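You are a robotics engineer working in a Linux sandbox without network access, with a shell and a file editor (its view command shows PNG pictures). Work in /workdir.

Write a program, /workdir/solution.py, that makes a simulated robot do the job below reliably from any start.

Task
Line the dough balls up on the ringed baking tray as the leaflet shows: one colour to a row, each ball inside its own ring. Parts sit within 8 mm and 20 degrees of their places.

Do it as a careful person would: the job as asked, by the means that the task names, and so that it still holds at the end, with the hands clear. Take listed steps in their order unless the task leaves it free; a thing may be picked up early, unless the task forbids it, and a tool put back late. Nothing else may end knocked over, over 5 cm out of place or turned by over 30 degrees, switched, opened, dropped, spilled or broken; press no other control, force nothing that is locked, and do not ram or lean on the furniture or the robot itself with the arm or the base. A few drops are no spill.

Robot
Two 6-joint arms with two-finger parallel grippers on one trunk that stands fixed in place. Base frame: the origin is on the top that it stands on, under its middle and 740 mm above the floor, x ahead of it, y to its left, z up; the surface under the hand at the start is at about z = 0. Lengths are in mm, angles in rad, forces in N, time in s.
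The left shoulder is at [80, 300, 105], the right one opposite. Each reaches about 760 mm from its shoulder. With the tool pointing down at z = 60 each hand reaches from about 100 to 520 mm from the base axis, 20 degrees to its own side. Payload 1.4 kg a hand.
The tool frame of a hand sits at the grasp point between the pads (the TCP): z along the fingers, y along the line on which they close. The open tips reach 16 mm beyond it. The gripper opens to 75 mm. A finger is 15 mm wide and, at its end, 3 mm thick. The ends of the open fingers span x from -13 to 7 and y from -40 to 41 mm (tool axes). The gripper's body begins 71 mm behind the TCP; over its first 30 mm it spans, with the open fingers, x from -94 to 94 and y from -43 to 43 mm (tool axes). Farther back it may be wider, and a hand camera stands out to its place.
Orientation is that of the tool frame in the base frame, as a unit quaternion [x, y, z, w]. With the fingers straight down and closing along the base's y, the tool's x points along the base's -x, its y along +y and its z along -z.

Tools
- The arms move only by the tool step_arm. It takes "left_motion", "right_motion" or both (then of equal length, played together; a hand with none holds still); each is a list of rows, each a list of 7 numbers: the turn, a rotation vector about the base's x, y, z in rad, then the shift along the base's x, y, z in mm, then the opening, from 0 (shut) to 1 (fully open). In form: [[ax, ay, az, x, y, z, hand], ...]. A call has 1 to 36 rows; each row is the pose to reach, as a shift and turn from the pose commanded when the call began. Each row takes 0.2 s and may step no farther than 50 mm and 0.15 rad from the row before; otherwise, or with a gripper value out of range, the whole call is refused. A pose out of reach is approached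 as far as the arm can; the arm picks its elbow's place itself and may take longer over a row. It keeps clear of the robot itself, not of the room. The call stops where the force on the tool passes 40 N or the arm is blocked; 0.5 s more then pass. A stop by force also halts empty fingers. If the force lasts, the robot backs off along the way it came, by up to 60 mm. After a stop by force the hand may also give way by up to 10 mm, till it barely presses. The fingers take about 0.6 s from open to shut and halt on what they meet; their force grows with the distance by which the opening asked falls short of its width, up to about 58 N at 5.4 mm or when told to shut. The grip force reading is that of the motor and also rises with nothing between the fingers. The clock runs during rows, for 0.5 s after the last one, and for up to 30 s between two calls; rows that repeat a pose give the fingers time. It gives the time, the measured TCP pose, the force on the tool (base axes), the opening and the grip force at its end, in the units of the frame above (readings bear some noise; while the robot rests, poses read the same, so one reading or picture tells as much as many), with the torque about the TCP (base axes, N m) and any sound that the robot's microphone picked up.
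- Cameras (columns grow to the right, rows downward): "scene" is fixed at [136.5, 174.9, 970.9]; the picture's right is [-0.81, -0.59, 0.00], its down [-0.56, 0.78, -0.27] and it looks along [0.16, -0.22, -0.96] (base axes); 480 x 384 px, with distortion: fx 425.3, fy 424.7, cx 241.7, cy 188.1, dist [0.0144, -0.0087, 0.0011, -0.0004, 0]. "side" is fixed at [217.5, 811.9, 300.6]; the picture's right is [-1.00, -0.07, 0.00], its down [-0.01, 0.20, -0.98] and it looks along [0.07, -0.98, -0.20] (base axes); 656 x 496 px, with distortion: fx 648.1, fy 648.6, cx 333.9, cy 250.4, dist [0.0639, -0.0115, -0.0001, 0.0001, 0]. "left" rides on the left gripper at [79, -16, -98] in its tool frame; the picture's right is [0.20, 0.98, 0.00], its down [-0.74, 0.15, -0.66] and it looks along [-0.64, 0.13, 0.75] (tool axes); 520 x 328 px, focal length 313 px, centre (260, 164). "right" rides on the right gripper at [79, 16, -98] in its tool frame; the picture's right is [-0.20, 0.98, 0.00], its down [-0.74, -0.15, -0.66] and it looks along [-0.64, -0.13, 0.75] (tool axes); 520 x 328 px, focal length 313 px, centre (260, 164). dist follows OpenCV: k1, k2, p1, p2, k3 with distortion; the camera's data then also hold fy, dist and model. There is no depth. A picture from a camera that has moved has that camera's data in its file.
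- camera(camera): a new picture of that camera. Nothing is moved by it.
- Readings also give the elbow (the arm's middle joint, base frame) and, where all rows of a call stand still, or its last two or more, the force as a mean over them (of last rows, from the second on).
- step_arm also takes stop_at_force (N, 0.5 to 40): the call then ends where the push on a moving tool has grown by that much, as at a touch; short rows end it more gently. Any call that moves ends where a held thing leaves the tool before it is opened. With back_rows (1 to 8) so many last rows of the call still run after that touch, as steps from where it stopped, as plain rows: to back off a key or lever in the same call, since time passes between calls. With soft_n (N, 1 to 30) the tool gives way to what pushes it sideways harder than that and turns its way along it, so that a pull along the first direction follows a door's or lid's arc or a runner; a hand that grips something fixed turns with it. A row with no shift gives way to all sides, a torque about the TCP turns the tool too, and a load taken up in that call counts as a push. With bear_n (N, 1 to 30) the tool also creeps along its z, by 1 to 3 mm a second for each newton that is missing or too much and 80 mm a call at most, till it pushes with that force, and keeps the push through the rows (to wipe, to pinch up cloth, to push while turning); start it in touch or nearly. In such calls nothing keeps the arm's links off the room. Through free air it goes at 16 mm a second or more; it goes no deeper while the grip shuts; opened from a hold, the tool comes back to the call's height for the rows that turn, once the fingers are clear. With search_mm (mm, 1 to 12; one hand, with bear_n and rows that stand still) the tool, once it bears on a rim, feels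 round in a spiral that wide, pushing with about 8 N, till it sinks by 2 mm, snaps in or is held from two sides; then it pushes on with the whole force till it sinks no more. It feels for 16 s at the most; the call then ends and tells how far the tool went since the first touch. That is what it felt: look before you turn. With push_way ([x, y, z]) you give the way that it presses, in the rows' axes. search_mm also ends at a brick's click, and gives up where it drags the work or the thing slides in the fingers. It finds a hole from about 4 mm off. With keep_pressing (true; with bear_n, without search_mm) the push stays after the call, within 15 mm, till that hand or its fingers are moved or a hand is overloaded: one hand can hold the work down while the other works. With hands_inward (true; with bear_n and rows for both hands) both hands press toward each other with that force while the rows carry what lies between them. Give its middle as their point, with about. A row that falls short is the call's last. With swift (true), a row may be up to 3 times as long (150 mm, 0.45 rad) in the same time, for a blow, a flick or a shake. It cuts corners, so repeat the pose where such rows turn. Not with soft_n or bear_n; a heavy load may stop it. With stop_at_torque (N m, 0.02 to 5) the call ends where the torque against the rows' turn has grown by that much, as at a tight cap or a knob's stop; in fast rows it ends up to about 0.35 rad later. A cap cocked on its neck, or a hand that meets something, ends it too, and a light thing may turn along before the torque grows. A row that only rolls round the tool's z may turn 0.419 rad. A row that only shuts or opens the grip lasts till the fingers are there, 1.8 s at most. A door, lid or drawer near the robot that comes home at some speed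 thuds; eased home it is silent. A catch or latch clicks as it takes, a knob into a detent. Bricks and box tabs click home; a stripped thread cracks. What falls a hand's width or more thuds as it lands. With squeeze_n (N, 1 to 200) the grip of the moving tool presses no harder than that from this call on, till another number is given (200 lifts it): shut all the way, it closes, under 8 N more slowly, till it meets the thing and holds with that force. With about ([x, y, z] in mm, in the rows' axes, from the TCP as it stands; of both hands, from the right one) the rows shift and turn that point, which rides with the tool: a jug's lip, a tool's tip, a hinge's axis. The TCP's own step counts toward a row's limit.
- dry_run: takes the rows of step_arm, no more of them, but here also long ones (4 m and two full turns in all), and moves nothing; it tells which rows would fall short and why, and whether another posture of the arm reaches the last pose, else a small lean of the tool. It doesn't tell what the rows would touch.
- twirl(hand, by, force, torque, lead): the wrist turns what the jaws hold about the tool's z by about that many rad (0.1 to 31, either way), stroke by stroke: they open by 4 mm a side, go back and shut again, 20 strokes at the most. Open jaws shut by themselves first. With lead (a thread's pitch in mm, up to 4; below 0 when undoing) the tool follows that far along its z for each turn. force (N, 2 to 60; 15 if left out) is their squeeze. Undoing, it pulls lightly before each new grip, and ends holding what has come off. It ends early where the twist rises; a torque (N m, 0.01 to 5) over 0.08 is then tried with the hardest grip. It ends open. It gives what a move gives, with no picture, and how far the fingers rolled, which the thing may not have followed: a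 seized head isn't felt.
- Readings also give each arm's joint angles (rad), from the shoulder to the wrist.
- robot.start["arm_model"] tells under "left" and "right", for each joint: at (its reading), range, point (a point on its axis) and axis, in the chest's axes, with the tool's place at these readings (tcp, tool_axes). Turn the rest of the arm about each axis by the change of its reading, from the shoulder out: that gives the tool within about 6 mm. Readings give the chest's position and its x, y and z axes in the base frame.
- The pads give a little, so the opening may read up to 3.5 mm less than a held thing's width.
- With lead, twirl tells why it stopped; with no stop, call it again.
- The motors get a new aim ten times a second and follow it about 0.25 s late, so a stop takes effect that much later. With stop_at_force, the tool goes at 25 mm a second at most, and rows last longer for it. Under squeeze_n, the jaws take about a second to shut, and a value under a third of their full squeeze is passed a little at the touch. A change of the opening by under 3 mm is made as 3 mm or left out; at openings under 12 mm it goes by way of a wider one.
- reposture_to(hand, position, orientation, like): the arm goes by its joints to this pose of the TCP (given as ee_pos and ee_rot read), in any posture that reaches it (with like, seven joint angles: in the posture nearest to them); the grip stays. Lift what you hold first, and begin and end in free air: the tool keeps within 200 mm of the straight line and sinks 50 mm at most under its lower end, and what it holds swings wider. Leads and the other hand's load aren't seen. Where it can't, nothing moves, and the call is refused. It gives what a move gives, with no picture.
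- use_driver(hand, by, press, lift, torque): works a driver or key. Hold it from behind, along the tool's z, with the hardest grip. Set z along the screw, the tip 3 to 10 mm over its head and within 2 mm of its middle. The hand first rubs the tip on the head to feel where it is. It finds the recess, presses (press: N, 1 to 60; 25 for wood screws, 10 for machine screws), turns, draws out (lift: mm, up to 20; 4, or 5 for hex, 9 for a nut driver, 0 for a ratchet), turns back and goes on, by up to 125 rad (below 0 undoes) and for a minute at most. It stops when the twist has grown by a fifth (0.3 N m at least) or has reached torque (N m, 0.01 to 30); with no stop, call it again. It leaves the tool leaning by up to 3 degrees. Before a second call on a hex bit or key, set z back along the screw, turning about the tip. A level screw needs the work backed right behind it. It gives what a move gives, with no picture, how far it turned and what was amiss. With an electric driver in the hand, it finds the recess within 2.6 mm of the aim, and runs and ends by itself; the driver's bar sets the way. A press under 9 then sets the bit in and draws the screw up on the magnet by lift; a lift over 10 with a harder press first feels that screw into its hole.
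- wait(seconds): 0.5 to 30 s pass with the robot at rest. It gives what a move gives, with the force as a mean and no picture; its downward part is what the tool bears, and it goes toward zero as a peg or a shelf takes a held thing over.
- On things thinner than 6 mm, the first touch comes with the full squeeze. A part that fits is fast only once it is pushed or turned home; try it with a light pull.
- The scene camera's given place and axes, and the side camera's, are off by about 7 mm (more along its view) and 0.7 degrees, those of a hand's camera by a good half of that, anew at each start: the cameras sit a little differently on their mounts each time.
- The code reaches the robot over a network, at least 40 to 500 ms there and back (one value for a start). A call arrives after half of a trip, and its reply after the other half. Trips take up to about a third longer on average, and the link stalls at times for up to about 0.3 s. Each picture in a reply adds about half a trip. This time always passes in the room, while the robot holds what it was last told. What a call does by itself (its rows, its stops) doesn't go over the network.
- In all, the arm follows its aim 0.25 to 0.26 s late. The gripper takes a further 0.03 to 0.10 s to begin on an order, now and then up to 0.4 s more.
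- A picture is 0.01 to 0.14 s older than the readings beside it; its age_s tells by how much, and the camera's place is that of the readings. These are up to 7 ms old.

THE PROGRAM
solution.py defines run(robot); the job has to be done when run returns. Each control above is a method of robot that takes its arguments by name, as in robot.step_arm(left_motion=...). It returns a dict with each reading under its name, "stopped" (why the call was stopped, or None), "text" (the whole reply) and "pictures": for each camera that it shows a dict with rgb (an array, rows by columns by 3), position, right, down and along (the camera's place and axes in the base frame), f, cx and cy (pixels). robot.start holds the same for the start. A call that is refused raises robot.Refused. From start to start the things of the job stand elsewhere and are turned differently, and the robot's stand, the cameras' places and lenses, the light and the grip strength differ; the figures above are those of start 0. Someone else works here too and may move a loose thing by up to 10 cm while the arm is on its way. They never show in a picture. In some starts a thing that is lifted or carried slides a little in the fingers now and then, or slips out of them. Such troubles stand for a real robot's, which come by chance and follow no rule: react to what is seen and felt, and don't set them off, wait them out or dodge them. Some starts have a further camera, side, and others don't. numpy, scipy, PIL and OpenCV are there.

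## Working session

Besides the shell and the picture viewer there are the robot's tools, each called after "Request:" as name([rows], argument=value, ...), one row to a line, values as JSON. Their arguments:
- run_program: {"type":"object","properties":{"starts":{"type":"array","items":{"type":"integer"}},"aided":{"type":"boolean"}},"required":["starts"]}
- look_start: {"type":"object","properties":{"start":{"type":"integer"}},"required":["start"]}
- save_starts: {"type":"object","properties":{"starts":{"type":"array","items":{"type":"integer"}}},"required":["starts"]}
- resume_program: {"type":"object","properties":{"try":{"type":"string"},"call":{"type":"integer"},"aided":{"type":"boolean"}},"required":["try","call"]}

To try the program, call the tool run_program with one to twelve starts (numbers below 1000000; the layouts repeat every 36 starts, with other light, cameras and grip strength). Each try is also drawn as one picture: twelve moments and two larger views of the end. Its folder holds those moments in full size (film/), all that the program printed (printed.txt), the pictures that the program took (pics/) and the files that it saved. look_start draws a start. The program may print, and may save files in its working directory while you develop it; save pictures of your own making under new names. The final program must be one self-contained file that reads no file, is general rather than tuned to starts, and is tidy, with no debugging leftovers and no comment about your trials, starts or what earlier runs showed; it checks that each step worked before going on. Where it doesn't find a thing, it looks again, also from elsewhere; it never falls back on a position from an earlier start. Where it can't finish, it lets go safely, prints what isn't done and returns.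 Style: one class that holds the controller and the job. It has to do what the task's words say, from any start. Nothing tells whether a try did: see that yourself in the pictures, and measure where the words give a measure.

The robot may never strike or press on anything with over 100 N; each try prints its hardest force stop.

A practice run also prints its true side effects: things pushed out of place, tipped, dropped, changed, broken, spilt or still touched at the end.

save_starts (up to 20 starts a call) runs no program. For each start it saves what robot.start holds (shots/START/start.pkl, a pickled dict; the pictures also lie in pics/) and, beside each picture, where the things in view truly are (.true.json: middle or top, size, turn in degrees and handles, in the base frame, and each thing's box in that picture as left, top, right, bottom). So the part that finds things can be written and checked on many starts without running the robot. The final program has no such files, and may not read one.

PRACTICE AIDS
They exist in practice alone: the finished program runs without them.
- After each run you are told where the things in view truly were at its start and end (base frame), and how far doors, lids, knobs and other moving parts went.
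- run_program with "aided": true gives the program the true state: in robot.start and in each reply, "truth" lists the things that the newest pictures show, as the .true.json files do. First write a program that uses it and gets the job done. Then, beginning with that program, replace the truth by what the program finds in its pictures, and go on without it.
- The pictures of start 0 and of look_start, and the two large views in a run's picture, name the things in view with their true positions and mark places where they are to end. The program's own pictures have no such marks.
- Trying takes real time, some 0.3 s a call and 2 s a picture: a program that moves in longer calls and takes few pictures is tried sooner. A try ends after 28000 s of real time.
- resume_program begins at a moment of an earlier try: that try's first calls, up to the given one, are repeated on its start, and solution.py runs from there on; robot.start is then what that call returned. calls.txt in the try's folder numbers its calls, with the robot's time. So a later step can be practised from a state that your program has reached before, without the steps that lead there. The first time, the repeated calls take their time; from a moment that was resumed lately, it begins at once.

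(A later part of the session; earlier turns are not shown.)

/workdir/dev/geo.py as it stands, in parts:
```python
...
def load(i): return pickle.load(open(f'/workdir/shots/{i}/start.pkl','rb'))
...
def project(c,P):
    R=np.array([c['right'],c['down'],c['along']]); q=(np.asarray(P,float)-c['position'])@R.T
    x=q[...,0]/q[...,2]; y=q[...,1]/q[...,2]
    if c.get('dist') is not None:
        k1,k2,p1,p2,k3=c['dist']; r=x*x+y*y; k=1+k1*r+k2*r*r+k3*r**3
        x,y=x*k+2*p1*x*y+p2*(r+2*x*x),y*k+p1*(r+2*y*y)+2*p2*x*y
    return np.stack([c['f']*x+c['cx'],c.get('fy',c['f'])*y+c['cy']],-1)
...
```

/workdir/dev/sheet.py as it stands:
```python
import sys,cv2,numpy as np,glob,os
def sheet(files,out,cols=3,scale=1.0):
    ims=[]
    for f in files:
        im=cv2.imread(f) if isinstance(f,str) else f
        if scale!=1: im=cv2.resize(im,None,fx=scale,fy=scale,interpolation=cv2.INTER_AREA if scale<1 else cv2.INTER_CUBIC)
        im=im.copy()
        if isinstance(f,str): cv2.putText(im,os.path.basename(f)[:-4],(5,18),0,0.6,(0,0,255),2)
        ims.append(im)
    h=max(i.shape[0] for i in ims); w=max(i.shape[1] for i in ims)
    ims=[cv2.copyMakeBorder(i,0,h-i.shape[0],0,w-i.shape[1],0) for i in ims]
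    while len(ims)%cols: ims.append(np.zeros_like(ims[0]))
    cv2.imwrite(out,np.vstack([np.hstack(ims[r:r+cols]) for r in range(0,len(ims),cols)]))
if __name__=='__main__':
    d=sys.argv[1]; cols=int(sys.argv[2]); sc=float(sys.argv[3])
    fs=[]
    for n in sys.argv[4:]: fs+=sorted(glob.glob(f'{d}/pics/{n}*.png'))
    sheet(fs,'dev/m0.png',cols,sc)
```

View /workdir/dev/m0.png

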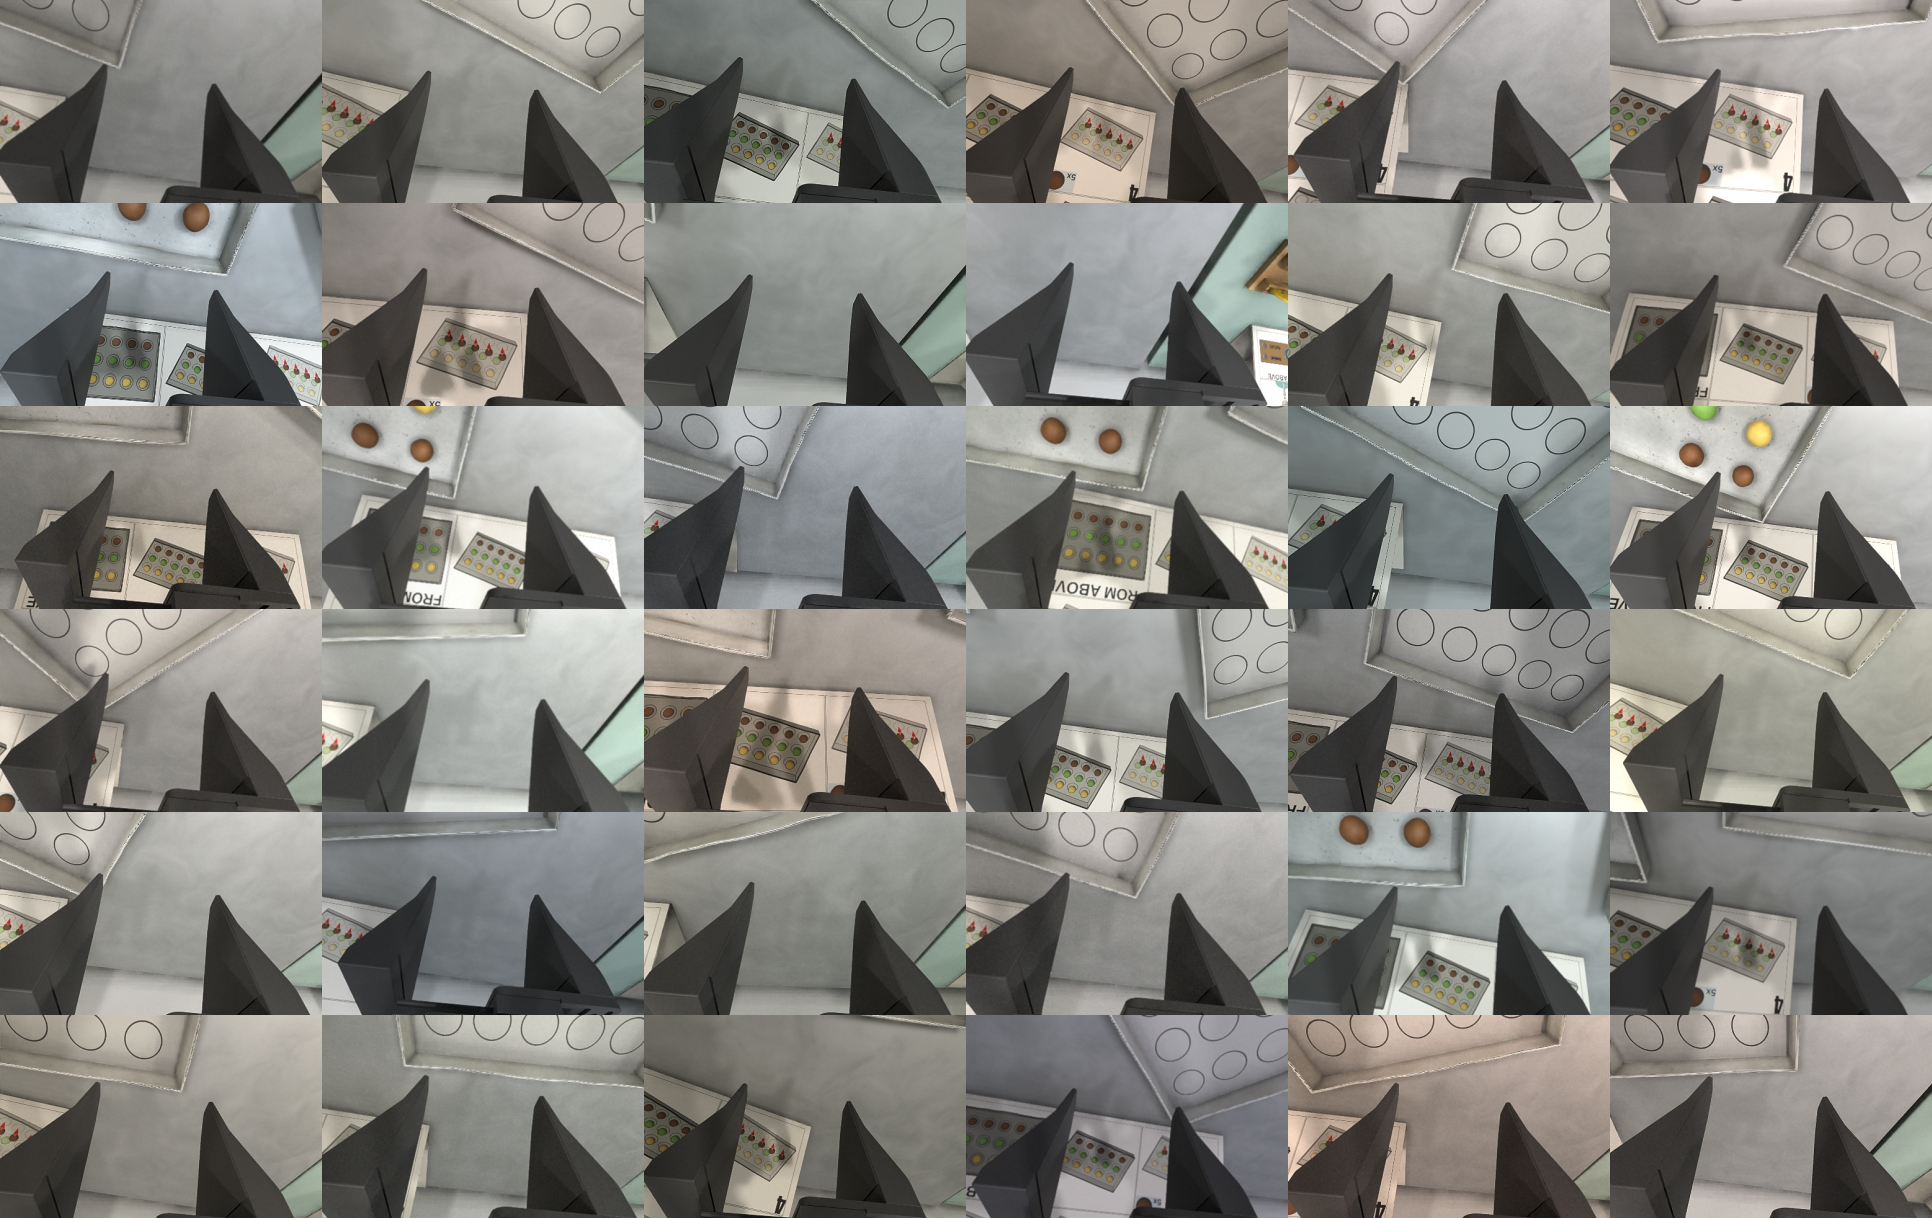

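View /workdir/dev/m1.png

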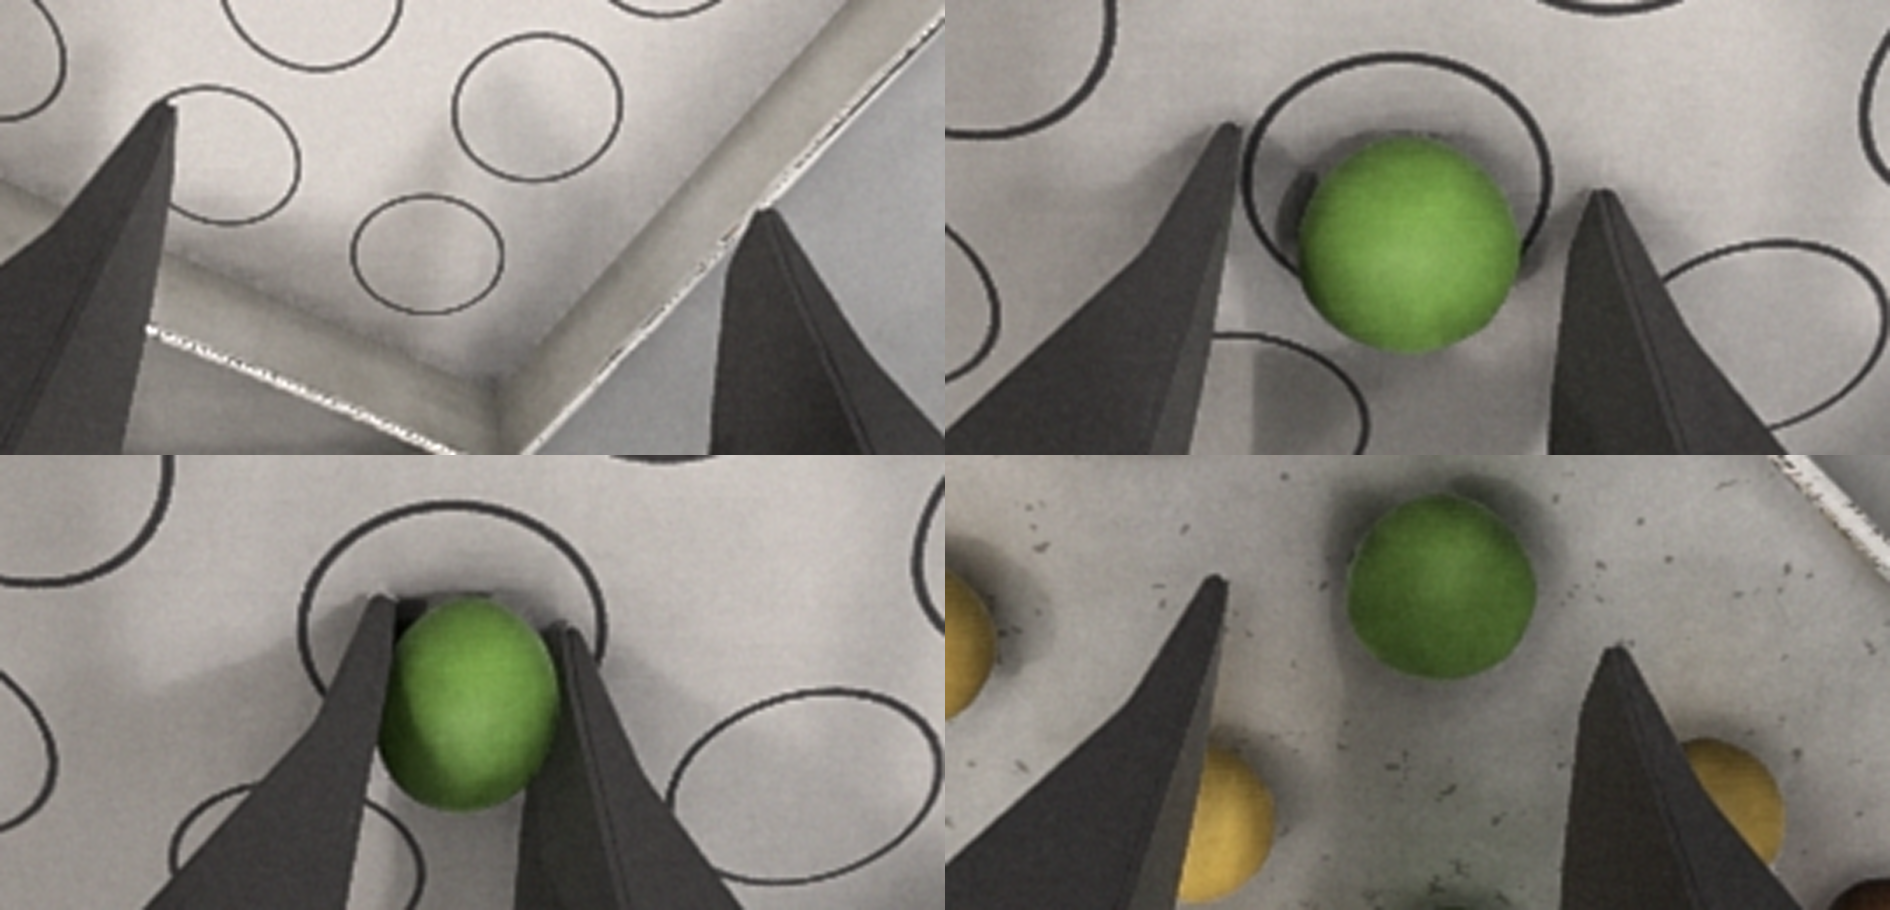

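```bash
cd /workdir; cat > solution.py <<'E'
import numpy as np, pickle, time
from scipy.spatial.transform import Rotation as Rot
LOG=[]
def run(robot):
    st={'r':robot.start,'g':{'left':1.0,'right':1.0}}
    def rec(tag,r,show=False):
        LOG.append((tag,r)); st['r']=r if 'left_ee_pos' in r else st['r']
        if show or r.get('stopped'): print(tag,r.get('t'),r.get('stopped'),r.get('left_ee_pos'),r.get('left_contact_force'),r.get('left_grip_width'),r.get('left_grasp_force'))
        return r
    cmd={'p':np.array(robot.start['left_ee_pos']),'R':Rot.from_quat(robot.start['left_ee_rot'])}
    def ori(p,tilt=0,roll=0):
        az=np.arctan2(p[1]-300,p[0]-60)
        return Rot.from_euler('z',az)*Rot.from_euler('y',-np.radians(tilt))*Rot.from_quat([0,1,0,0])*Rot.from_euler('z',np.radians(roll))
    def go(p,R=None,g=None,step=30,hold=1,show=False,**kw):
        p=np.array(p,float)
        R=cmd['R'] if R is None else R
        if g is not None: st['g']['left']=g
        d=p-cmd['p']; w=(R*cmd['R'].inv()).as_rotvec()
        n=int(max(1,np.ceil(np.linalg.norm(d)/step),np.ceil(np.linalg.norm(w)/0.12)))
        rows=[list(w*k/n)+list(d*k/n)+[st['g']['left']] for k in range(1,n+1)]
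        rows+= [rows[-1]]*hold
        r=robot.step_arm(left_motion=[[float(x) for x in q] for q in rows],**kw)
        cmd['p']=p; cmd['R']=R
        return rec(f'go {p.round(1)}',r,show)
    def fine(p,R=None):
        go(p,R)
        for k in range(2):
            e=np.array(p)-st['r']['left_ee_pos']
            if np.abs(e).max()<1: break
            go(cmd['p']+e)
    def cam(n): return rec('cam '+n,robot.camera(camera=n))
    T=robot.start['truth']
    balls=sorted([np.array(t['centre']) for t in T[1:]],key=lambda b:np.hypot(b[0]-60,b[1]-300))
    R0=Rot.from_euler('z',-31,degrees=True).as_matrix()
    rings=[R0@[i*52,j*60,0]+[307,231,0] for j in(1,0,-1) for i in (2,0,-2)]
    trials=[dict(sq=1),dict(sq=2),dict(sq=3,tilt=15),dict(w=24),dict(w=23,tilt=30),dict(sq=2,drop=10),dict(sq=2,drop=50),dict(sq=200)]
    for b,q,t in zip(balls,rings,trials):
        print('---',b,q.round(),t)
        far=np.hypot(b[0]-60,b[1]-300)>440
        go([b[0],b[1],70],ori(b,0,80 if far else 0),g=0.6); cam('left')
        fine([b[0],b[1],40]); cam('left')
        fine([b[0],b[1],19]); cam('left')
        if 'sq' in t: go(cmd['p'],g=0,squeeze_n=t['sq'],hold=0,show=True)
        else: go(cmd['p'],g=t['w']/75,squeeze_n=200,hold=0,show=True)
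        go(cmd['p'],hold=1,show=True)
        cam('left')
        go(cmd['p']+[0,0,55],show=True); cam('left')
        go([q[0],q[1],70],ori(q,t.get('tilt',0)),show=True); cam('left')
        fine([q[0],q[1],19+t.get('drop',0)]); cam('left')
        go(cmd['p'],g=0.55,hold=0,show=True); r=cam('left')
        go([q[0],q[1],70]); r=cam('left')
        print([(x['centre'],x['tilt'],x['size']) for x in r['truth'] if 'ball' in x['name'] and np.hypot(*(x['centre']-q)[:2])<45])
    r=cam('scene')
    for x in r['truth']: print(x)
    pickle.dump(LOG,open('log.pkl','wb'))
E
```

```text
(no output)
```

Request:
run_program(starts=[4], aided=true)

```text
start 4: the program ran to its end; ended at 260 s after 198 calls; force stops 2, the hardest at 54 N; side effects: none; picture: runs/005_start4/film.png
truly, at the start (base frame, mm): ringed baking tray middle [307.0, 231.0, 14.0], turned -31.0 degrees; chilled dough ball middle [197.0, -138.0, 16.0], turned -13.0 degrees; chilled dough ball middle [318.0, -85.0, 16.0], turned 84.0 degrees; chilled dough ball middle [251.0, -204.0, 16.0], turned 131.0 degrees; chilled dough ball middle [309.0, -206.0, 16.0], turned -137.0 degrees; chilled dough ball middle [252.0, -141.0, 16.0], turned -91.0 degrees; chilled dough ball middle [370.0, -271.0, 16.0], turned -3.0 degrees; chilled dough ball middle [315.0, -145.0, 16.0], turned -160.0 degrees; chilled dough ball middle [309.0, -267.0, 16.0], turned -110.0 degrees; chilled dough ball middle [254.0, -80.0, 16.0], turned -173.0 degrees; chilled dough ball middle [189.0, -263.0, 16.0], turned -111.0 degrees; chilled dough ball middle [194.0, -204.0, 16.0], turned -89.0 degrees; chilled dough ball middle [250.0, -267.0, 16.0], turned -69.0 degrees; chilled dough ball middle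 [372.0, -147.0, 16.0], turned -19.0 degrees; chilled dough ball middle [198.0, -77.0, 16.0], turned 175.0 degrees; chilled dough ball middle [374.0, -84.0, 16.0], turned -45.0 degrees
truly, at the end (base frame, mm): ringed baking tray middle [255.0, 376.0, 14.0], turned -8.0 degrees; chilled dough ball middle [315.0, -30.0, 16.0], turned -81.0 degrees; chilled dough ball middle [356.0, 362.0, 16.0], turned -138.0 degrees; chilled dough ball middle [375.0, 78.0, 16.0], turned 77.0 degrees; chilled dough ball middle [289.0, 22.0, 16.0], turned -95.0 degrees; chilled dough ball middle [254.0, 384.0, 16.0], turned 86.0 degrees; chilled dough ball middle [391.0, 51.0, 16.0], turned -11.0 degrees; chilled dough ball middle [409.0, 98.0, 15.0], turned 135.0 degrees; chilled dough ball middle [228.0, 25.0, 16.0], turned 4.0 degrees; chilled dough ball middle [297.0, 68.0, 16.0], turned -116.0 degrees; chilled dough ball middle [342.0, -42.0, 15.0], turned 46.0 degrees; chilled dough ball middle [245.0, 67.0, 15.0], turned 14.0 degrees; chilled dough ball middle [389.0, -48.0, 15.0], turned 106.0 degrees; chilled dough ball middle [428.0, 145.0, 16.0], turned -166.0 degrees; chilled dough ball middle [271.0, 91.0, 16.0], turned -68.0 degrees; chilled dough ball middle [311.0, 139.0, 16.0], turned 4.0 degrees
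-0.3, -1.0, -0.7] 0.0 41.7
go [276.1 179.6  70. ] 249.9 None [467.4, 258.1, 68.9] [-3.8, 1.1, -0.7] 0.0 42.3
go [ 77.3 104.1  17.9] 256.6 None [278.5, 191.9, 24.4] [1.7, 4.7, 15.4] 40.6 0.1
[]
{'name': 'ringed baking tray', 'centre': [255.0, 376.0, 14.0], 'size': [289.0, 219.0, 28.0], 'yaw': -8.0, 'tilt': 0, 'foot_top_z': [0.0, 29.0]}
{'name': 'chilled dough ball', 'centre': [315.0, -30.0, 16.0], 'size': [27.0, 27.0, 25.0], 'yaw': -81.0, 'tilt': 102, 'foot_top_z': [-5.0, 36.0]}
{'name': 'chilled dough ball', 'centre': [356.0, 362.0, 16.0], 'size': [27.0, 27.0, 25.0], 'yaw': -138.0, 'tilt': 0, 'foot_top_z': [3.0, 28.0]}
{'name': 'chilled dough ball', 'centre': [375.0, 78.0, 16.0], 'size': [27.0, 27.0, 25.0], 'yaw': 77.0, 'tilt': 52, 'foot_top_z': [-3.0, 35.0]}
{'name': 'chilled dough ball', 'centre': [289.0, 22.0, 16.0], 'size': [27.0, 27.0, 25.0], 'yaw': -95.0, 'tilt': 52, 'foot_top_z': [-3.0, 35.0]}
{'name': 'chilled dough ball', 'centre': [254.0, 384.0, 16.0], 'size': [27.0, 27.0, 25.0], 'yaw': 86.0, 'tilt': 52, 'foot_top_z': [-3.0, 35.0]}
{'name': 'chilled dough ball', 'centre': [391.0, 51.0, 16.0], 'size': [27.0, 27.0, 25.0], 'yaw': -11.0, 'tilt': 74, 'foot_top_z': [-3.0, 36.0]}
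{'name': 'chilled dough ball', 'centre': [409.0, 98.0, 15.0], 'size': [27.0, 27.0, 25.0], 'yaw': 135.0, 'tilt': 108, 'foot_top_z': [-7.0, 36.0]}
{'name': 'chilled dough ball', 'centre': [228.0, 25.0, 16.0], 'size': [27.0, 27.0, 25.0], 'yaw': 4.0, 'tilt': 0, 'foot_top_z': [3.0, 28.0]}
{'name': 'chilled dough ball', 'centre': [297.0, 68.0, 16.0], 'size': [27.0, 27.0, 25.0], 'yaw': -116.0, 'tilt': 0, 'foot_top_z': [3.0, 28.0]}
{'name': 'chilled dough ball', 'centre': [342.0, -42.0, 15.0], 'size': [27.0, 27.0, 25.0], 'yaw': 46.0, 'tilt': 123, 'foot_top_z': [-3.0, 33.0]}
{'name': 'chilled dough ball', 'centre': [245.0, 67.0, 15.0], 'size': [27.0, 27.0, 25.0], 'yaw': 14.0, 'tilt': 108, 'foot_top_z': [-7.0, 36.0]}
{'name': 'chilled dough ball', 'centre': [389.0, -48.0, 15.0], 'size': [27.0, 27.0, 25.0], 'yaw': 106.0, 'tilt': 108, 'foot_top_z': [-7.0, 36.0]}
{'name': 'chilled dough ball', 'centre': [428.0, 145.0, 16.0], 'size': [27.0, 27.0, 25.0], 'yaw': -166.0, 'tilt': 52, 'foot_top_z': [-3.0, 35.0]}
{'name': 'chilled dough ball', 'centre': [271.0, 91.0, 16.0], 'size': [27.0, 27.0, 25.0], 'yaw': -64.0, 'tilt': 122, 'foot_top_z': [-7.0, 38.0]}
{'name': 'chilled dough ball', 'centre': [311.0, 139.0, 16.0], 'size': [27.0, 27.0, 25.0], 'yaw': 4.0, 'tilt': 102, 'foot_top_z': [-5.0, 36.0]}
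```

```bash
cd /workdir; cut -c1-250 runs/005_start4/printed.txt | head -90
```

```text
--- [198. -77.  16.] [427. 229.   0.] {'sq': 1}
go [202.7 -84.5  13.7] 17.5 None [195.2, -74.7, 20.9] [-2.5, 3.5, 7.9] 39.2 1.9
go [202.7 -84.5  13.7] 18.7 None [195.2, -74.7, 20.9] [-2.3, 4.0, 8.6] 39.2 1.7
go [202.7 -84.5  68.7] 20.7 None [200.5, -83.6, 66.5] [2.1, -4.7, -0.5] 24.0 0.0
go [427.  228.9  70. ] 24.5 None [429.0, 228.2, 69.9] [-4.8, 0.7, -1.3] 0.0 0.0
go [429.1 228.5  16.3] 29.3 None [425.5, 230.5, 19.3] [-0.1, 1.4, 1.5] 40.8 0.0
[]
--- [254. -80.  16.] [338. 282.   0.] {'sq': 2}
go [259.1 -86.4  13.9] 48.4 None [251.4, -80.0, 20.5] [-1.2, 0.5, 9.4] 27.6 2.0
go [259.1 -86.4  13.9] 49.5 None [251.4, -80.0, 20.5] [-1.2, 0.3, 8.9] 27.6 1.4
go [259.1 -86.4  68.9] 51.3 None [256.8, -89.7, 70.0] [-1.5, 2.6, 0.9] 14.4 0.0
go [337.9 282.4  70. ] 55.2 None [336.2, 281.6, 70.4] [-1.2, -0.9, 0.5] 0.0 4.0
go [341.  283.5  17.6] 60.6 None [338.9, 284.3, 18.9] [-3.7, 0.7, 1.9] 40.8 0.1
[]
--- [ 197. -138.   16.] [249. 336.   0.] {'sq': 3, 'tilt': 15}
go [ 197.9 -144.7   15.3] 78.3 None [196.8, -137.7, 20.9] [0.9, -1.6, 8.5] 25.2 2.4
go [ 197.9 -144.7   15.3] 79.4 None [196.8, -137.7, 20.8] [-0.2, -1.9, 8.4] 25.2 2.6
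go [ 197.9 -144.7   70.3] 82.7 stopped in row 3 (left hand): the held thing left the tool; the commanded pose is now the measured one [199.7, -146.4, 72.6] [0.5, -2.8, 0.5] 0.0 17.5
go [248.8 336.   70. ] 88.8 None [246.5, 336.2, 70.8] [-0.8, -0.1, 0.0] 0.0 17.2
go [250.3 337.7  16.3] 93.1 None [249.9, 335.6, 19.1] [1.3, -0.2, 1.5] 41.2 0.1
[]
--- [318. -85.  16.] [396. 177.   0.] {'w': 24}
go [316.7 -85.5  13.5] 109.9 None [316.4, -81.4, 19.8] [-0.7, -1.7, 5.8] 24.4 1.9
go [316.7 -85.5  13.5] 111.0 None [316.4, -81.3, 19.8] [1.4, -1.5, 6.4] 24.4 2.1
go [316.7 -85.5  68.5] 112.7 None [319.8, -88.2, 71.5] [-1.8, 4.8, -1.1] 24.4 1.7
go [396.1 177.4  70. ] 117.4 None [396.6, 179.6, 70.8] [3.7, -1.1, 0.0] 24.4 2.1
go [395.3 176.3  14.2] 121.7 None [396.7, 177.2, 19.4] [1.1, 0.0, 2.1] 41.2 0.0
[([394.0, 178.0, 16.0], 0, [27.0, 27.0, 25.0])]
--- [ 252. -141.   16.] [307. 231.   0.] {'w': 23, 'tilt': 30}
go [ 240.9 -161.5   15. ] 138.1 stopped in row 1 (left hand): the held thing left the tool; the commanded pose is now the measured one [253.1, -136.1, 21.5] [0.0, -0.5, 2.6] 22.4 4.6
go [ 240.9 -161.5   15. ] 139.3 None [253.2, -135.9, 21.6] [-0.8, 1.3, 0.7] 22.4 4.0
go [ 240.9 -161.5   70. ] 140.8 None [253.9, -135.8, 47.0] [2.1, -6.5, 0.9] 22.4 4.1
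go [307. 231.  70.] 146.1 None [317.0, 259.8, 49.1] [1.8, -0.1, -0.2] 22.4 4.2
go [307. 231.  19.] 148.1 stopped in row 3 (left hand): the force on the tool passed its limit at 54 N (the readings are from after the stop); the commanded pose is now the measured one [309.8, 260.5, 17.5] [-3.2, 0.8, 4.9] 22.4 4.0
go [306.4 203.6  19.9] 151.9 None [306.6, 231.2, 19.1] [-2.2, 1.0, 0.1] 41.6 0.0
[([308.0, 234.0, 16.0], 52, [27.0, 27.0, 25.0])]
--- [374. -84.  16.] [218. 285.   0.] {'sq': 2, 'drop': 10}
go [ 377.7 -185.3   -3. ] 172.9 None [378.2, -74.4, 28.7] [-0.4, 1.1, 27.5] 39.8 5.9
go [ 377.7 -185.3   -3. ] 174.1 None [378.2, -74.4, 28.7] [-0.2, 3.3, 27.1] 39.8 5.8
go [ 377.7 -185.3   52. ] 175.4 None [378.9, -75.4, 31.3] [-1.2, 3.9, 17.3] 39.6 6.3
go [217.9 284.6  70. ] 179.6 stopped in row 16 (left hand): the arm was blocked (hand on something outside); the commanded pose is now the measured one [369.9, 222.0, 35.3] [-3.4, 2.0, 9.8] 39.6 1.2
go [217.9 284.6  29. ] 181.1 stopped in row 3 (left hand): the force on the tool passed its limit at 46 N (the readings are from after the stop); the commanded pose is now the measured one [385.4, 226.2, 31.0] [-0.4, -0.4, -1.4] 32.4 0.2
go [ 22.9 356.   27.4] 185.5 None [241.6, 273.5, 27.3] [0.2, -1.1, -0.2] 41.2 0.0
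[]
--- [ 315. -145.   16.] [365. 126.   0.] {'sq': 2, 'drop': 50}
go [ 104.2 -230.2   10.3] 207.5 None [303.1, -138.7, 14.8] [4.3, 4.3, 8.2] 0.0 20.6
go [ 104.2 -230.2   10.3] 208.6 None [303.1, -138.7, 14.8] [3.4, 4.7, 8.7] 0.0 20.3
go [ 104.2 -230.2   65.3] 210.3 None [287.1, -154.1, 60.3] [0.1, 0.6, -2.0] 0.0 20.7
go [365.2 126.   70. ] 215.0 None [546.9, 200.8, 67.8] [-5.1, 2.9, -0.9] 0.0 20.6
go [185.3  53.1  72.4] 221.5 None [364.7, 127.0, 68.8] [2.4, -2.8, 0.4] 41.2 0.1
[]
--- [ 194. -204.   16.] [276. 180.   0.] {'sq': 200}
go [ -24.5 -292.3   10.6] 241.9 None [196.0, -183.5, 15.4] [4.5, 12.8, 12.6] 0.0 41.8
go [ -24.5 -292.3   10.6] 243.1 None [196.0, -183.5, 15.4] [5.3, 13.0, 12.0] 0.0 42.1
go [ -24.5 -292.3   65.6] 244.8 None [166.6, -213.6, 61.5] [-0.3, -1.0, -0.7] 0.0 41.7
go [276.1 179.6  70. ] 249.9 None [467.4, 258.1, 68.9] [-3.8, 1.1, -0.7] 0.0 42.3
go [ 77.3 104.1  17.9] 256.6 None [278.5, 191.9, 24.4] [1.7, 4.7, 15.4] 40.6 0.1
[]
{'name': 'ringed baking tray', 'centre': [255.0, 376.0, 14.0], 'size': [289.0, 219.0, 28.0], 'yaw': -8.0, 'tilt': 0, 'foot_top_z': [0.0, 29.0]}
{'name': 'chilled dough ball', 'centre': [315.0, -30.0, 16.0], 'size': [27.0, 27.0, 25.0], 'yaw': -81.0, 'tilt': 102, 'foot_top_z': [-5.0, 36.0]}
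{'name': 'chilled dough ball', 'centre': [356.0, 362.0, 16.0], 'size': [27.0, 27.0, 25.0], 'yaw': -138.0, 'tilt': 0, 'foot_top_z': [3.0, 28.0]}
{'name': 'chilled dough ball', 'centre': [375.0, 78.0, 16.0], 'size': [27.0, 27.0, 25.0], 'yaw': 77.0, 'tilt': 52, 'foot_top_z': [-3.0, 35.0]}
{'name': 'chilled dough ball', 'centre': [289.0, 22.0, 16.0], 'size': [27.0, 27.0, 25.0], 'yaw': -95.0, 'tilt': 52, 'foot_top_z': [-3.0, 35.0]}
{'name': 'chilled dough ball', 'centre': [254.0, 384.0, 16.0], 'size': [27.0, 27.0, 25.0], 'yaw': 86.0, 'tilt': 52, 'foot_top_z': [-3.0, 35.0]}
{'name': 'chilled dough ball', 'centre': [391.0, 51.0, 16.0], 'size': [27.0, 27.0, 25.0], 'yaw': -11.0, 'tilt': 74, 'foot_top_z': [-3.0, 36.0]}
{'name': 'chilled dough ball', 'centre': [409.0, 98.0, 15.0], 'size': [27.0, 27.0, 25.0], 'yaw': 135.0, 'tilt': 108, 'foot_top_z': [-7.0, 36.0]}
{'name': 'chilled dough ball', 'centre': [228.0, 25.0, 16.0], 'size': [27.0, 27.0, 25.0], 'yaw': 4.0, 'tilt': 0, 'foot_top_z': [3.0, 28.0]}
{'name': 'chilled dough ball', 'centre': [297.0, 68.0, 16.0], 'size': [27.0, 27.0, 25.0], 'yaw': -116.0, 'tilt': 0, 'foot_top_z': [3.0, 28.0]}
{'name': 'chilled dough ball', 'centre': [342.0, -42.0, 15.0], 'size': [27.0, 27.0, 25.0], 'yaw': 46.0, 'tilt': 123, 'foot_top_z': [-3.0, 33.0]}
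{'name': 'chilled dough ball', 'centre': [245.0, 67.0, 15.0], 'size': [27.0, 27.0, 25.0], 'yaw': 14.0, 'tilt': 108, 'foot_top_z': [-7.0, 36.0]}
{'name': 'chilled dough ball', 'centre': [389.0, -48.0, 15.0], 'size': [27.0, 27.0, 25.0], 'yaw': 106.0, 'tilt': 108, 'foot_top_z': [-7.0, 36.0]}
{'name': 'chilled dough ball', 'centre': [428.0, 145.0, 16.0], 'size': [27.0, 27.0, 25.0], 'yaw': -166.0, 'tilt': 52, 'foot_top_z': [-3.0, 35.0]}
{'name': 'chilled dough ball', 'centre': [271.0, 91.0, 16.0], 'size': [27.0, 27.0, 25.0], 'yaw': -64.0, 'tilt': 122, 'foot_top_z': [-7.0, 38.0]}
{'name': 'chilled dough ball', 'centre': [311.0, 139.0, 16.0], 'size': [27.0, 27.0, 25.0], 'yaw': 4.0, 'tilt': 102, 'foot_top_z': [-5.0, 36.0]}
```

View /workdir/runs/005_start4/film.png

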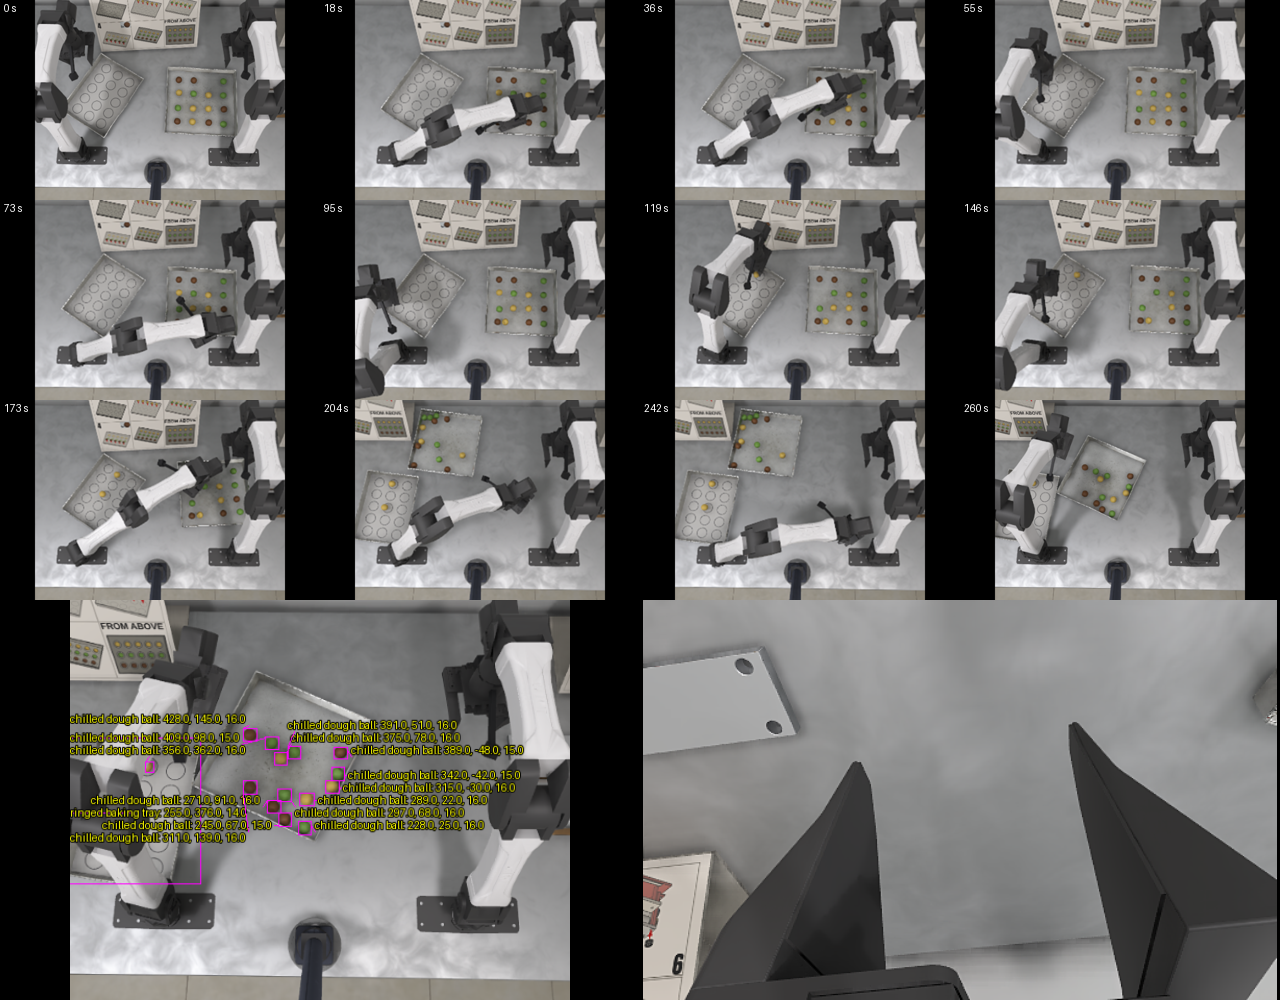

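```bash
cd /workdir; cat > dev/t4.py <<'E'
import sys; sys.path.insert(0,'dev')
from geo import *
from sheet import sheet
def tip(g,u,v):
    x0,y0=int(u-22),int(v-22)
    w=g[y0:y0+70,x0-10:x0+55]; x0-=10
    w=cv2.resize(w,None,fx=4,fy=4,interpolation=cv2.INTER_CUBIC)
    lo=np.percentile(w,8); hi=np.median(w[:80])
    m=(w<(lo+hi)/2).astype(np.uint8)
    m=cv2.morphologyEx(m,cv2.MORPH_OPEN,cv2.getStructuringElement(cv2.MORPH_ELLIPSE,(13,13)))
    n,l,st,_=cv2.connectedComponentsWithStats(m); k=1+st[1:,4].argmax()
    ys,xs=np.nonzero(l==k); t=ys.min(); s=ys<t+10
    return np.array([x0+(xs[s].mean()+.5)/4-.5,y0+(t+.5)/4-.5])
for h,guess in (('left',[(174,107),(346,138)]),('right',[(174,138),(346,107)])):
    A=[]
    for i in range(36):
        s=load(i); g=s['pictures'][h]['rgb'].astype(np.float32).mean(2)
        A.append(np.r_[tip(g,*guess[0]),tip(g,*guess[1])])
    A=np.array(A); print(A.round(1)[:12]); print(h,np.median(A,0),A.std(0))
    sg=1 if h=='left' else -1
    R=np.array([[.2037*sg,.979,0],[-.7388,.1538*sg,-.656],[-.6423,.133*sg,.7548]]); p=np.array([78.6,-16.3*sg,-97.6])
    M=np.median(A,0).reshape(2,2)
    for uv,y in zip(M,(-38.8,38.8)):
        d=R.T@np.r_[(uv-[260,164])/313,1]; print('tip at z=16',p+d*(16-p[2])/d[2])
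# finger inner face outline
L=pickle.load(open('runs/004_start4/log.pkl','rb'))
P=[r['pictures']['left'] for t,r in L if t=='cam left']
c=dict(P[1]); c['rgb']=np.clip(c['rgb']*2.0,0,255).astype(np.uint8)
c.update(right=[.2037,.979,0],down=[-.7388,.1538,-.656],along=[-.6423,.133,.7548],position=np.array([79.5,-18,-101.]))
x,z=np.meshgrid(np.arange(-80,30,.15),np.arange(-80,30,.15))
uv=project(c,np.stack([x,x*0+37.5,z],-1)).astype(np.float32)
im=cv2.remap(c['rgb'],uv[...,0],uv[...,1],cv2.INTER_CUBIC)
for k in range(-80,30,10):
    q=int((k+80)/.15); col=(255,0,0) if k==0 else (0,160,255)
    cv2.line(im,(q,0),(q,800),col,1); cv2.line(im,(0,q),(800,q),col,1)
cv2.imwrite('dev/m0.png',im[...,::-1])
E
python3 dev/t4.py
```

```text
[[168.  102.9 345.  134.6]
 [171.1 113.6 345.6 144.1]
 [153.8  91.6 337.8 126.4]
 [168.  107.9 348.7 140.6]
 [175.4  98.1 348.6 129.1]
 [173.4 110.9 348.8 142.1]
 [173.  109.6 348.2 139.6]
 [164.1 104.4 346.2 136.1]
 [170.  114.6 348.  145.1]
 [168.6  95.1 376.3 115.6]
 [163.1 112.9 350.9 144.9]
 [170.  115.4 346.9 145.9]]
left [168.44583457 105.         347.08861059 136.125     ] [6.51516644 7.49678429 6.97187637 7.49939234]
tip at z=16 [  5.84303851 -39.8816162   16.        ]
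tip at z=16 [ 5.98466871 38.41684781 16.        ]
[[170.6 131.6 356.5  97.6]
 [181.5 143.6 353.6 114.4]
 [174.3 132.6 350.5 101.6]
 [164.  135.6 343.2 103.9]
 [174.6 132.1 353.7  99.9]
 [161.6 128.9 341.4  97.6]
 [165.6 139.6 348.2 107.9]
 [180.6 141.1 351.4 111.6]
 [169.2 136.4 336.8 106.1]
 [163.5 131.9 343.  101.6]
 [174.4 131.6 346.9 101.6]
 [166.3 147.9 346.6 117.1]]
right [169.3045718  135.375      348.97313358 102.5       ] [7.37176603 5.16626996 7.864541   6.30093443]
tip at z=16 [  6.6988401  -39.83277943  16.        ]
tip at z=16 [ 7.24893722 38.86192628 16.        ]
```

View /workdir/dev/m0.png

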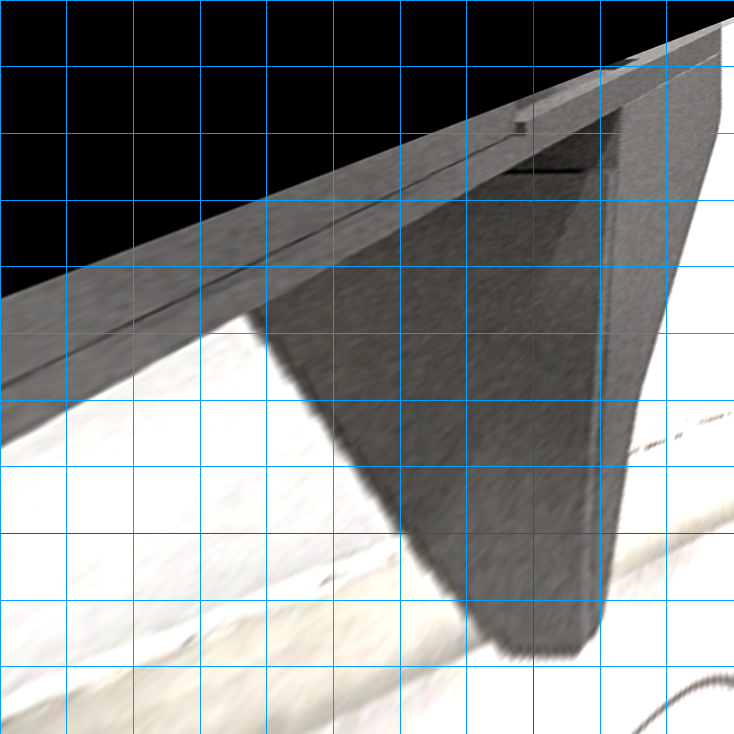

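```bash
cd /workdir; cat >> dev/geo.py <<'E'

def rays(c,uv):
    uv=np.asarray(uv,float).reshape(-1,2)
    K=np.array([[c['f'],0,c['cx']],[0,c.get('fy',c['f']),c['cy']],[0,0,1]])
    xy=cv2.undistortPoints(uv[:,None],K,np.array(c['dist'],float) if c.get('dist') is not None else None)[:,0]
    d=np.c_[xy,np.ones(len(xy))]@np.array([c['right'],c['down'],c['along']])
    return d/np.linalg.norm(d,axis=1)[:,None]
def balanced(rgb):
    f=rgb.astype(np.float32); s=f[::3,::3].reshape(-1,3); g=s.mean(1)
    s=s[(g>70)&(s.max(1)<250)]
    k=np.median(s/s.mean(1,keepdims=True),0)
    return f/k.astype(np.float32)
def hue_sat(f):
    l=np.log(cv2.GaussianBlur(f,(0,0),0.8)+12)
    a=l[...,0]-l[...,1]; b=(l[...,0]+l[...,1])/2-l[...,2]
    return np.degrees(np.arctan2(a,b)),np.hypot(a,b)
E
cat > dev/t5.py <<'E'
import sys; sys.path.insert(0,'dev')
from geo import *
out={}
for cam in ('scene','right','left'):
  for i in range(36):
    c=load(i)['pictures'][cam]; f=balanced(c['rgb']); h,s=hue_sat(f)
    T=json.load(open(f'shots/{i}/pics/000_{cam}.true.json'))['things']
    row=[]
    for t in T:
        if 'ball' not in t['name']: continue
        l,tp,r,b=t['box']; w=r-l; u=(l+r)//2; v=(tp+b)//2; k=max(1,w//5)
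        if abs(w-(b-tp))>0.2*w: continue
        row.append((np.median(h[v-k:v+k+1,u-k:u+k+1]),np.median(s[v-k:v+k+1,u-k:u+k+1])))
    row=np.array(row).reshape(-1,2); row=row[row[:,1]>0.2]
    if len(row):
        print(cam,i,end=' ')
        for lo,hi in((-90,-8),(-8,24),(24,90)):
            m=(row[:,0]>lo)&(row[:,0]<hi)
            if m.any(): print(f'| n{m.sum()} h {row[m,0].min():.0f}..{row[m,0].max():.0f} s {row[m,1].min():.2f}..{row[m,1].max():.2f}',end=' ')
        print('| bg99 %.2f'%np.percentile(s,85))
E
python3 dev/t5.py
```

```text
scene 0 | n5 h -31..-29 s 0.53..0.55 | n5 h 13..13 s 0.64..0.65 | n5 h 35..35 s 0.52..0.54 | bg99 0.08
scene 1 | n5 h -29..-28 s 0.54..0.55 | n5 h 13..13 s 0.64..0.65 | n5 h 35..36 s 0.53..0.55 | bg99 0.08
scene 2 | n5 h -29..-28 s 0.52..0.55 | n5 h 13..13 s 0.63..0.66 | n5 h 34..36 s 0.48..0.54 | bg99 0.08
scene 3 | n5 h -29..-29 s 0.52..0.53 | n4 h 12..13 s 0.62..0.64 | n5 h 35..36 s 0.50..0.53 | bg99 0.08
scene 4 | n5 h -30..-29 s 0.54..0.55 | n5 h 13..13 s 0.64..0.66 | n5 h 35..36 s 0.52..0.54 | bg99 0.06
scene 5 | n5 h -30..-30 s 0.53..0.54 | n5 h 13..13 s 0.64..0.65 | n5 h 35..36 s 0.52..0.55 | bg99 0.07
scene 6 | n5 h -30..-29 s 0.50..0.53 | n5 h 13..14 s 0.59..0.62 | n5 h 35..37 s 0.49..0.52 | bg99 0.08
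scene 7 | n5 h -29..-28 s 0.52..0.54 | n5 h 13..13 s 0.63..0.65 | n5 h 35..36 s 0.53..0.54 | bg99 0.08
scene 8 | n5 h -30..-28 s 0.50..0.54 | n5 h 12..13 s 0.62..0.64 | n5 h 34..36 s 0.50..0.53 | bg99 0.07
scene 9 | n5 h -31..-30 s 0.50..0.52 | n4 h 13..14 s 0.60..0.62 | n5 h 35..36 s 0.49..0.50 | bg99 0.09
scene 10 | n5 h -29..-28 s 0.52..0.54 | n5 h 13..13 s 0.61..0.63 | n5 h 34..37 s 0.52..0.54 | bg99 0.08
scene 11 | n5 h -28..-28 s 0.54..0.54 | n5 h 13..13 s 0.64..0.66 | n5 h 35..35 s 0.51..0.56 | bg99 0.07
scene 12 | n5 h -30..-29 s 0.49..0.53 | n5 h 13..14 s 0.60..0.65 | n5 h 35..36 s 0.50..0.52 | bg99 0.09
scene 13 | n5 h -30..-28 s 0.51..0.52 | n5 h 12..13 s 0.61..0.63 | n5 h 34..37 s 0.51..0.54 | bg99 0.08
scene 14 | n4 h -30..-29 s 0.53..0.55 | n5 h 13..14 s 0.65..0.67 | n5 h 35..36 s 0.51..0.54 | bg99 0.04
scene 15 | n5 h -29..-28 s 0.51..0.53 | n5 h 13..14 s 0.61..0.65 | n5 h 34..36 s 0.52..0.53 | bg99 0.08
scene 16 | n5 h -30..-29 s 0.51..0.54 | n5 h 13..13 s 0.62..0.64 | n5 h 34..35 s 0.51..0.54 | bg99 0.09
scene 17 | n5 h -30..-28 s 0.53..0.57 | n5 h 13..13 s 0.64..0.66 | n5 h 34..35 s 0.53..0.57 | bg99 0.08
scene 18 | n5 h -28..-28 s 0.53..0.55 | n5 h 13..13 s 0.64..0.65 | n5 h 35..36 s 0.53..0.55 | bg99 0.08
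scene 19 | n5 h -30..-28 s 0.52..0.54 | n5 h 13..13 s 0.62..0.64 | n5 h 36..36 s 0.51..0.53 | bg99 0.07
scene 20 | n5 h -29..-28 s 0.50..0.53 | n5 h 13..14 s 0.62..0.64 | n5 h 34..36 s 0.51..0.55 | bg99 0.08
scene 21 | n5 h -29..-29 s 0.52..0.53 | n5 h 13..14 s 0.62..0.63 | n5 h 34..35 s 0.50..0.54 | bg99 0.08
scene 22 | n5 h -30..-29 s 0.52..0.53 | n5 h 13..14 s 0.63..0.65 | n5 h 34..36 s 0.52..0.53 | bg99 0.08
scene 23 | n5 h -30..-28 s 0.51..0.54 | n5 h 13..13 s 0.61..0.62 | n5 h 35..36 s 0.51..0.53 | bg99 0.08
scene 24 | n5 h -29..-28 s 0.53..0.54 | n5 h 12..13 s 0.63..0.66 | n5 h 34..36 s 0.51..0.54 | bg99 0.07
scene 25 | n5 h -31..-30 s 0.51..0.53 | n5 h 13..14 s 0.63..0.64 | n5 h 35..36 s 0.50..0.52 | bg99 0.08
scene 26 | n5 h -31..-29 s 0.55..0.56 | n5 h 12..13 s 0.64..0.66 | n5 h 34..35 s 0.53..0.55 | bg99 0.07
scene 27 | n5 h -29..-28 s 0.54..0.56 | n5 h 13..13 s 0.64..0.66 | n5 h 35..36 s 0.52..0.54 | bg99 0.04
scene 28 | n5 h -30..-29 s 0.51..0.52 | n5 h 13..14 s 0.61..0.63 | n5 h 35..36 s 0.49..0.51 | bg99 0.08
scene 29 | n5 h -31..-29 s 0.52..0.54 | n5 h 13..14 s 0.62..0.64 | n5 h 35..36 s 0.49..0.54 | bg99 0.08
scene 30 | n5 h -30..-28 s 0.52..0.55 | n5 h 12..13 s 0.62..0.64 | n5 h 35..36 s 0.51..0.54 | bg99 0.07
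scene 31 | n5 h -29..-28 s 0.53..0.54 | n5 h 13..13 s 0.64..0.65 | n5 h 35..36 s 0.53..0.54 | bg99 0.08
scene 32 | n5 h -29..-29 s 0.53..0.55 | n5 h 13..13 s 0.64..0.67 | n5 h 34..35 s 0.53..0.56 | bg99 0.09
scene 33 | n5 h -29..-29 s 0.53..0.53 | n5 h 13..14 s 0.63..0.65 | n5 h 35..36 s 0.52..0.55 | bg99 0.08
scene 34 | n5 h -29..-29 s 0.53..0.54 | n5 h 13..13 s 0.64..0.65 | n5 h 34..35 s 0.53..0.53 | bg99 0.08
scene 35 | n5 h -30..-28 s 0.52..0.53 | n5 h 13..13 s 0.63..0.64 | n5 h 34..36 s 0.50..0.52 | bg99 0.08Traceback (most recent call last):
  File "/workdir/dev/t5.py", line 11, in <module>
    l,tp,r,b=t['box']; w=r-l; u=(l+r)//2; v=(tp+b)//2; k=max(1,w//5)
             ~^^^^^^^
KeyError: 'box'
```

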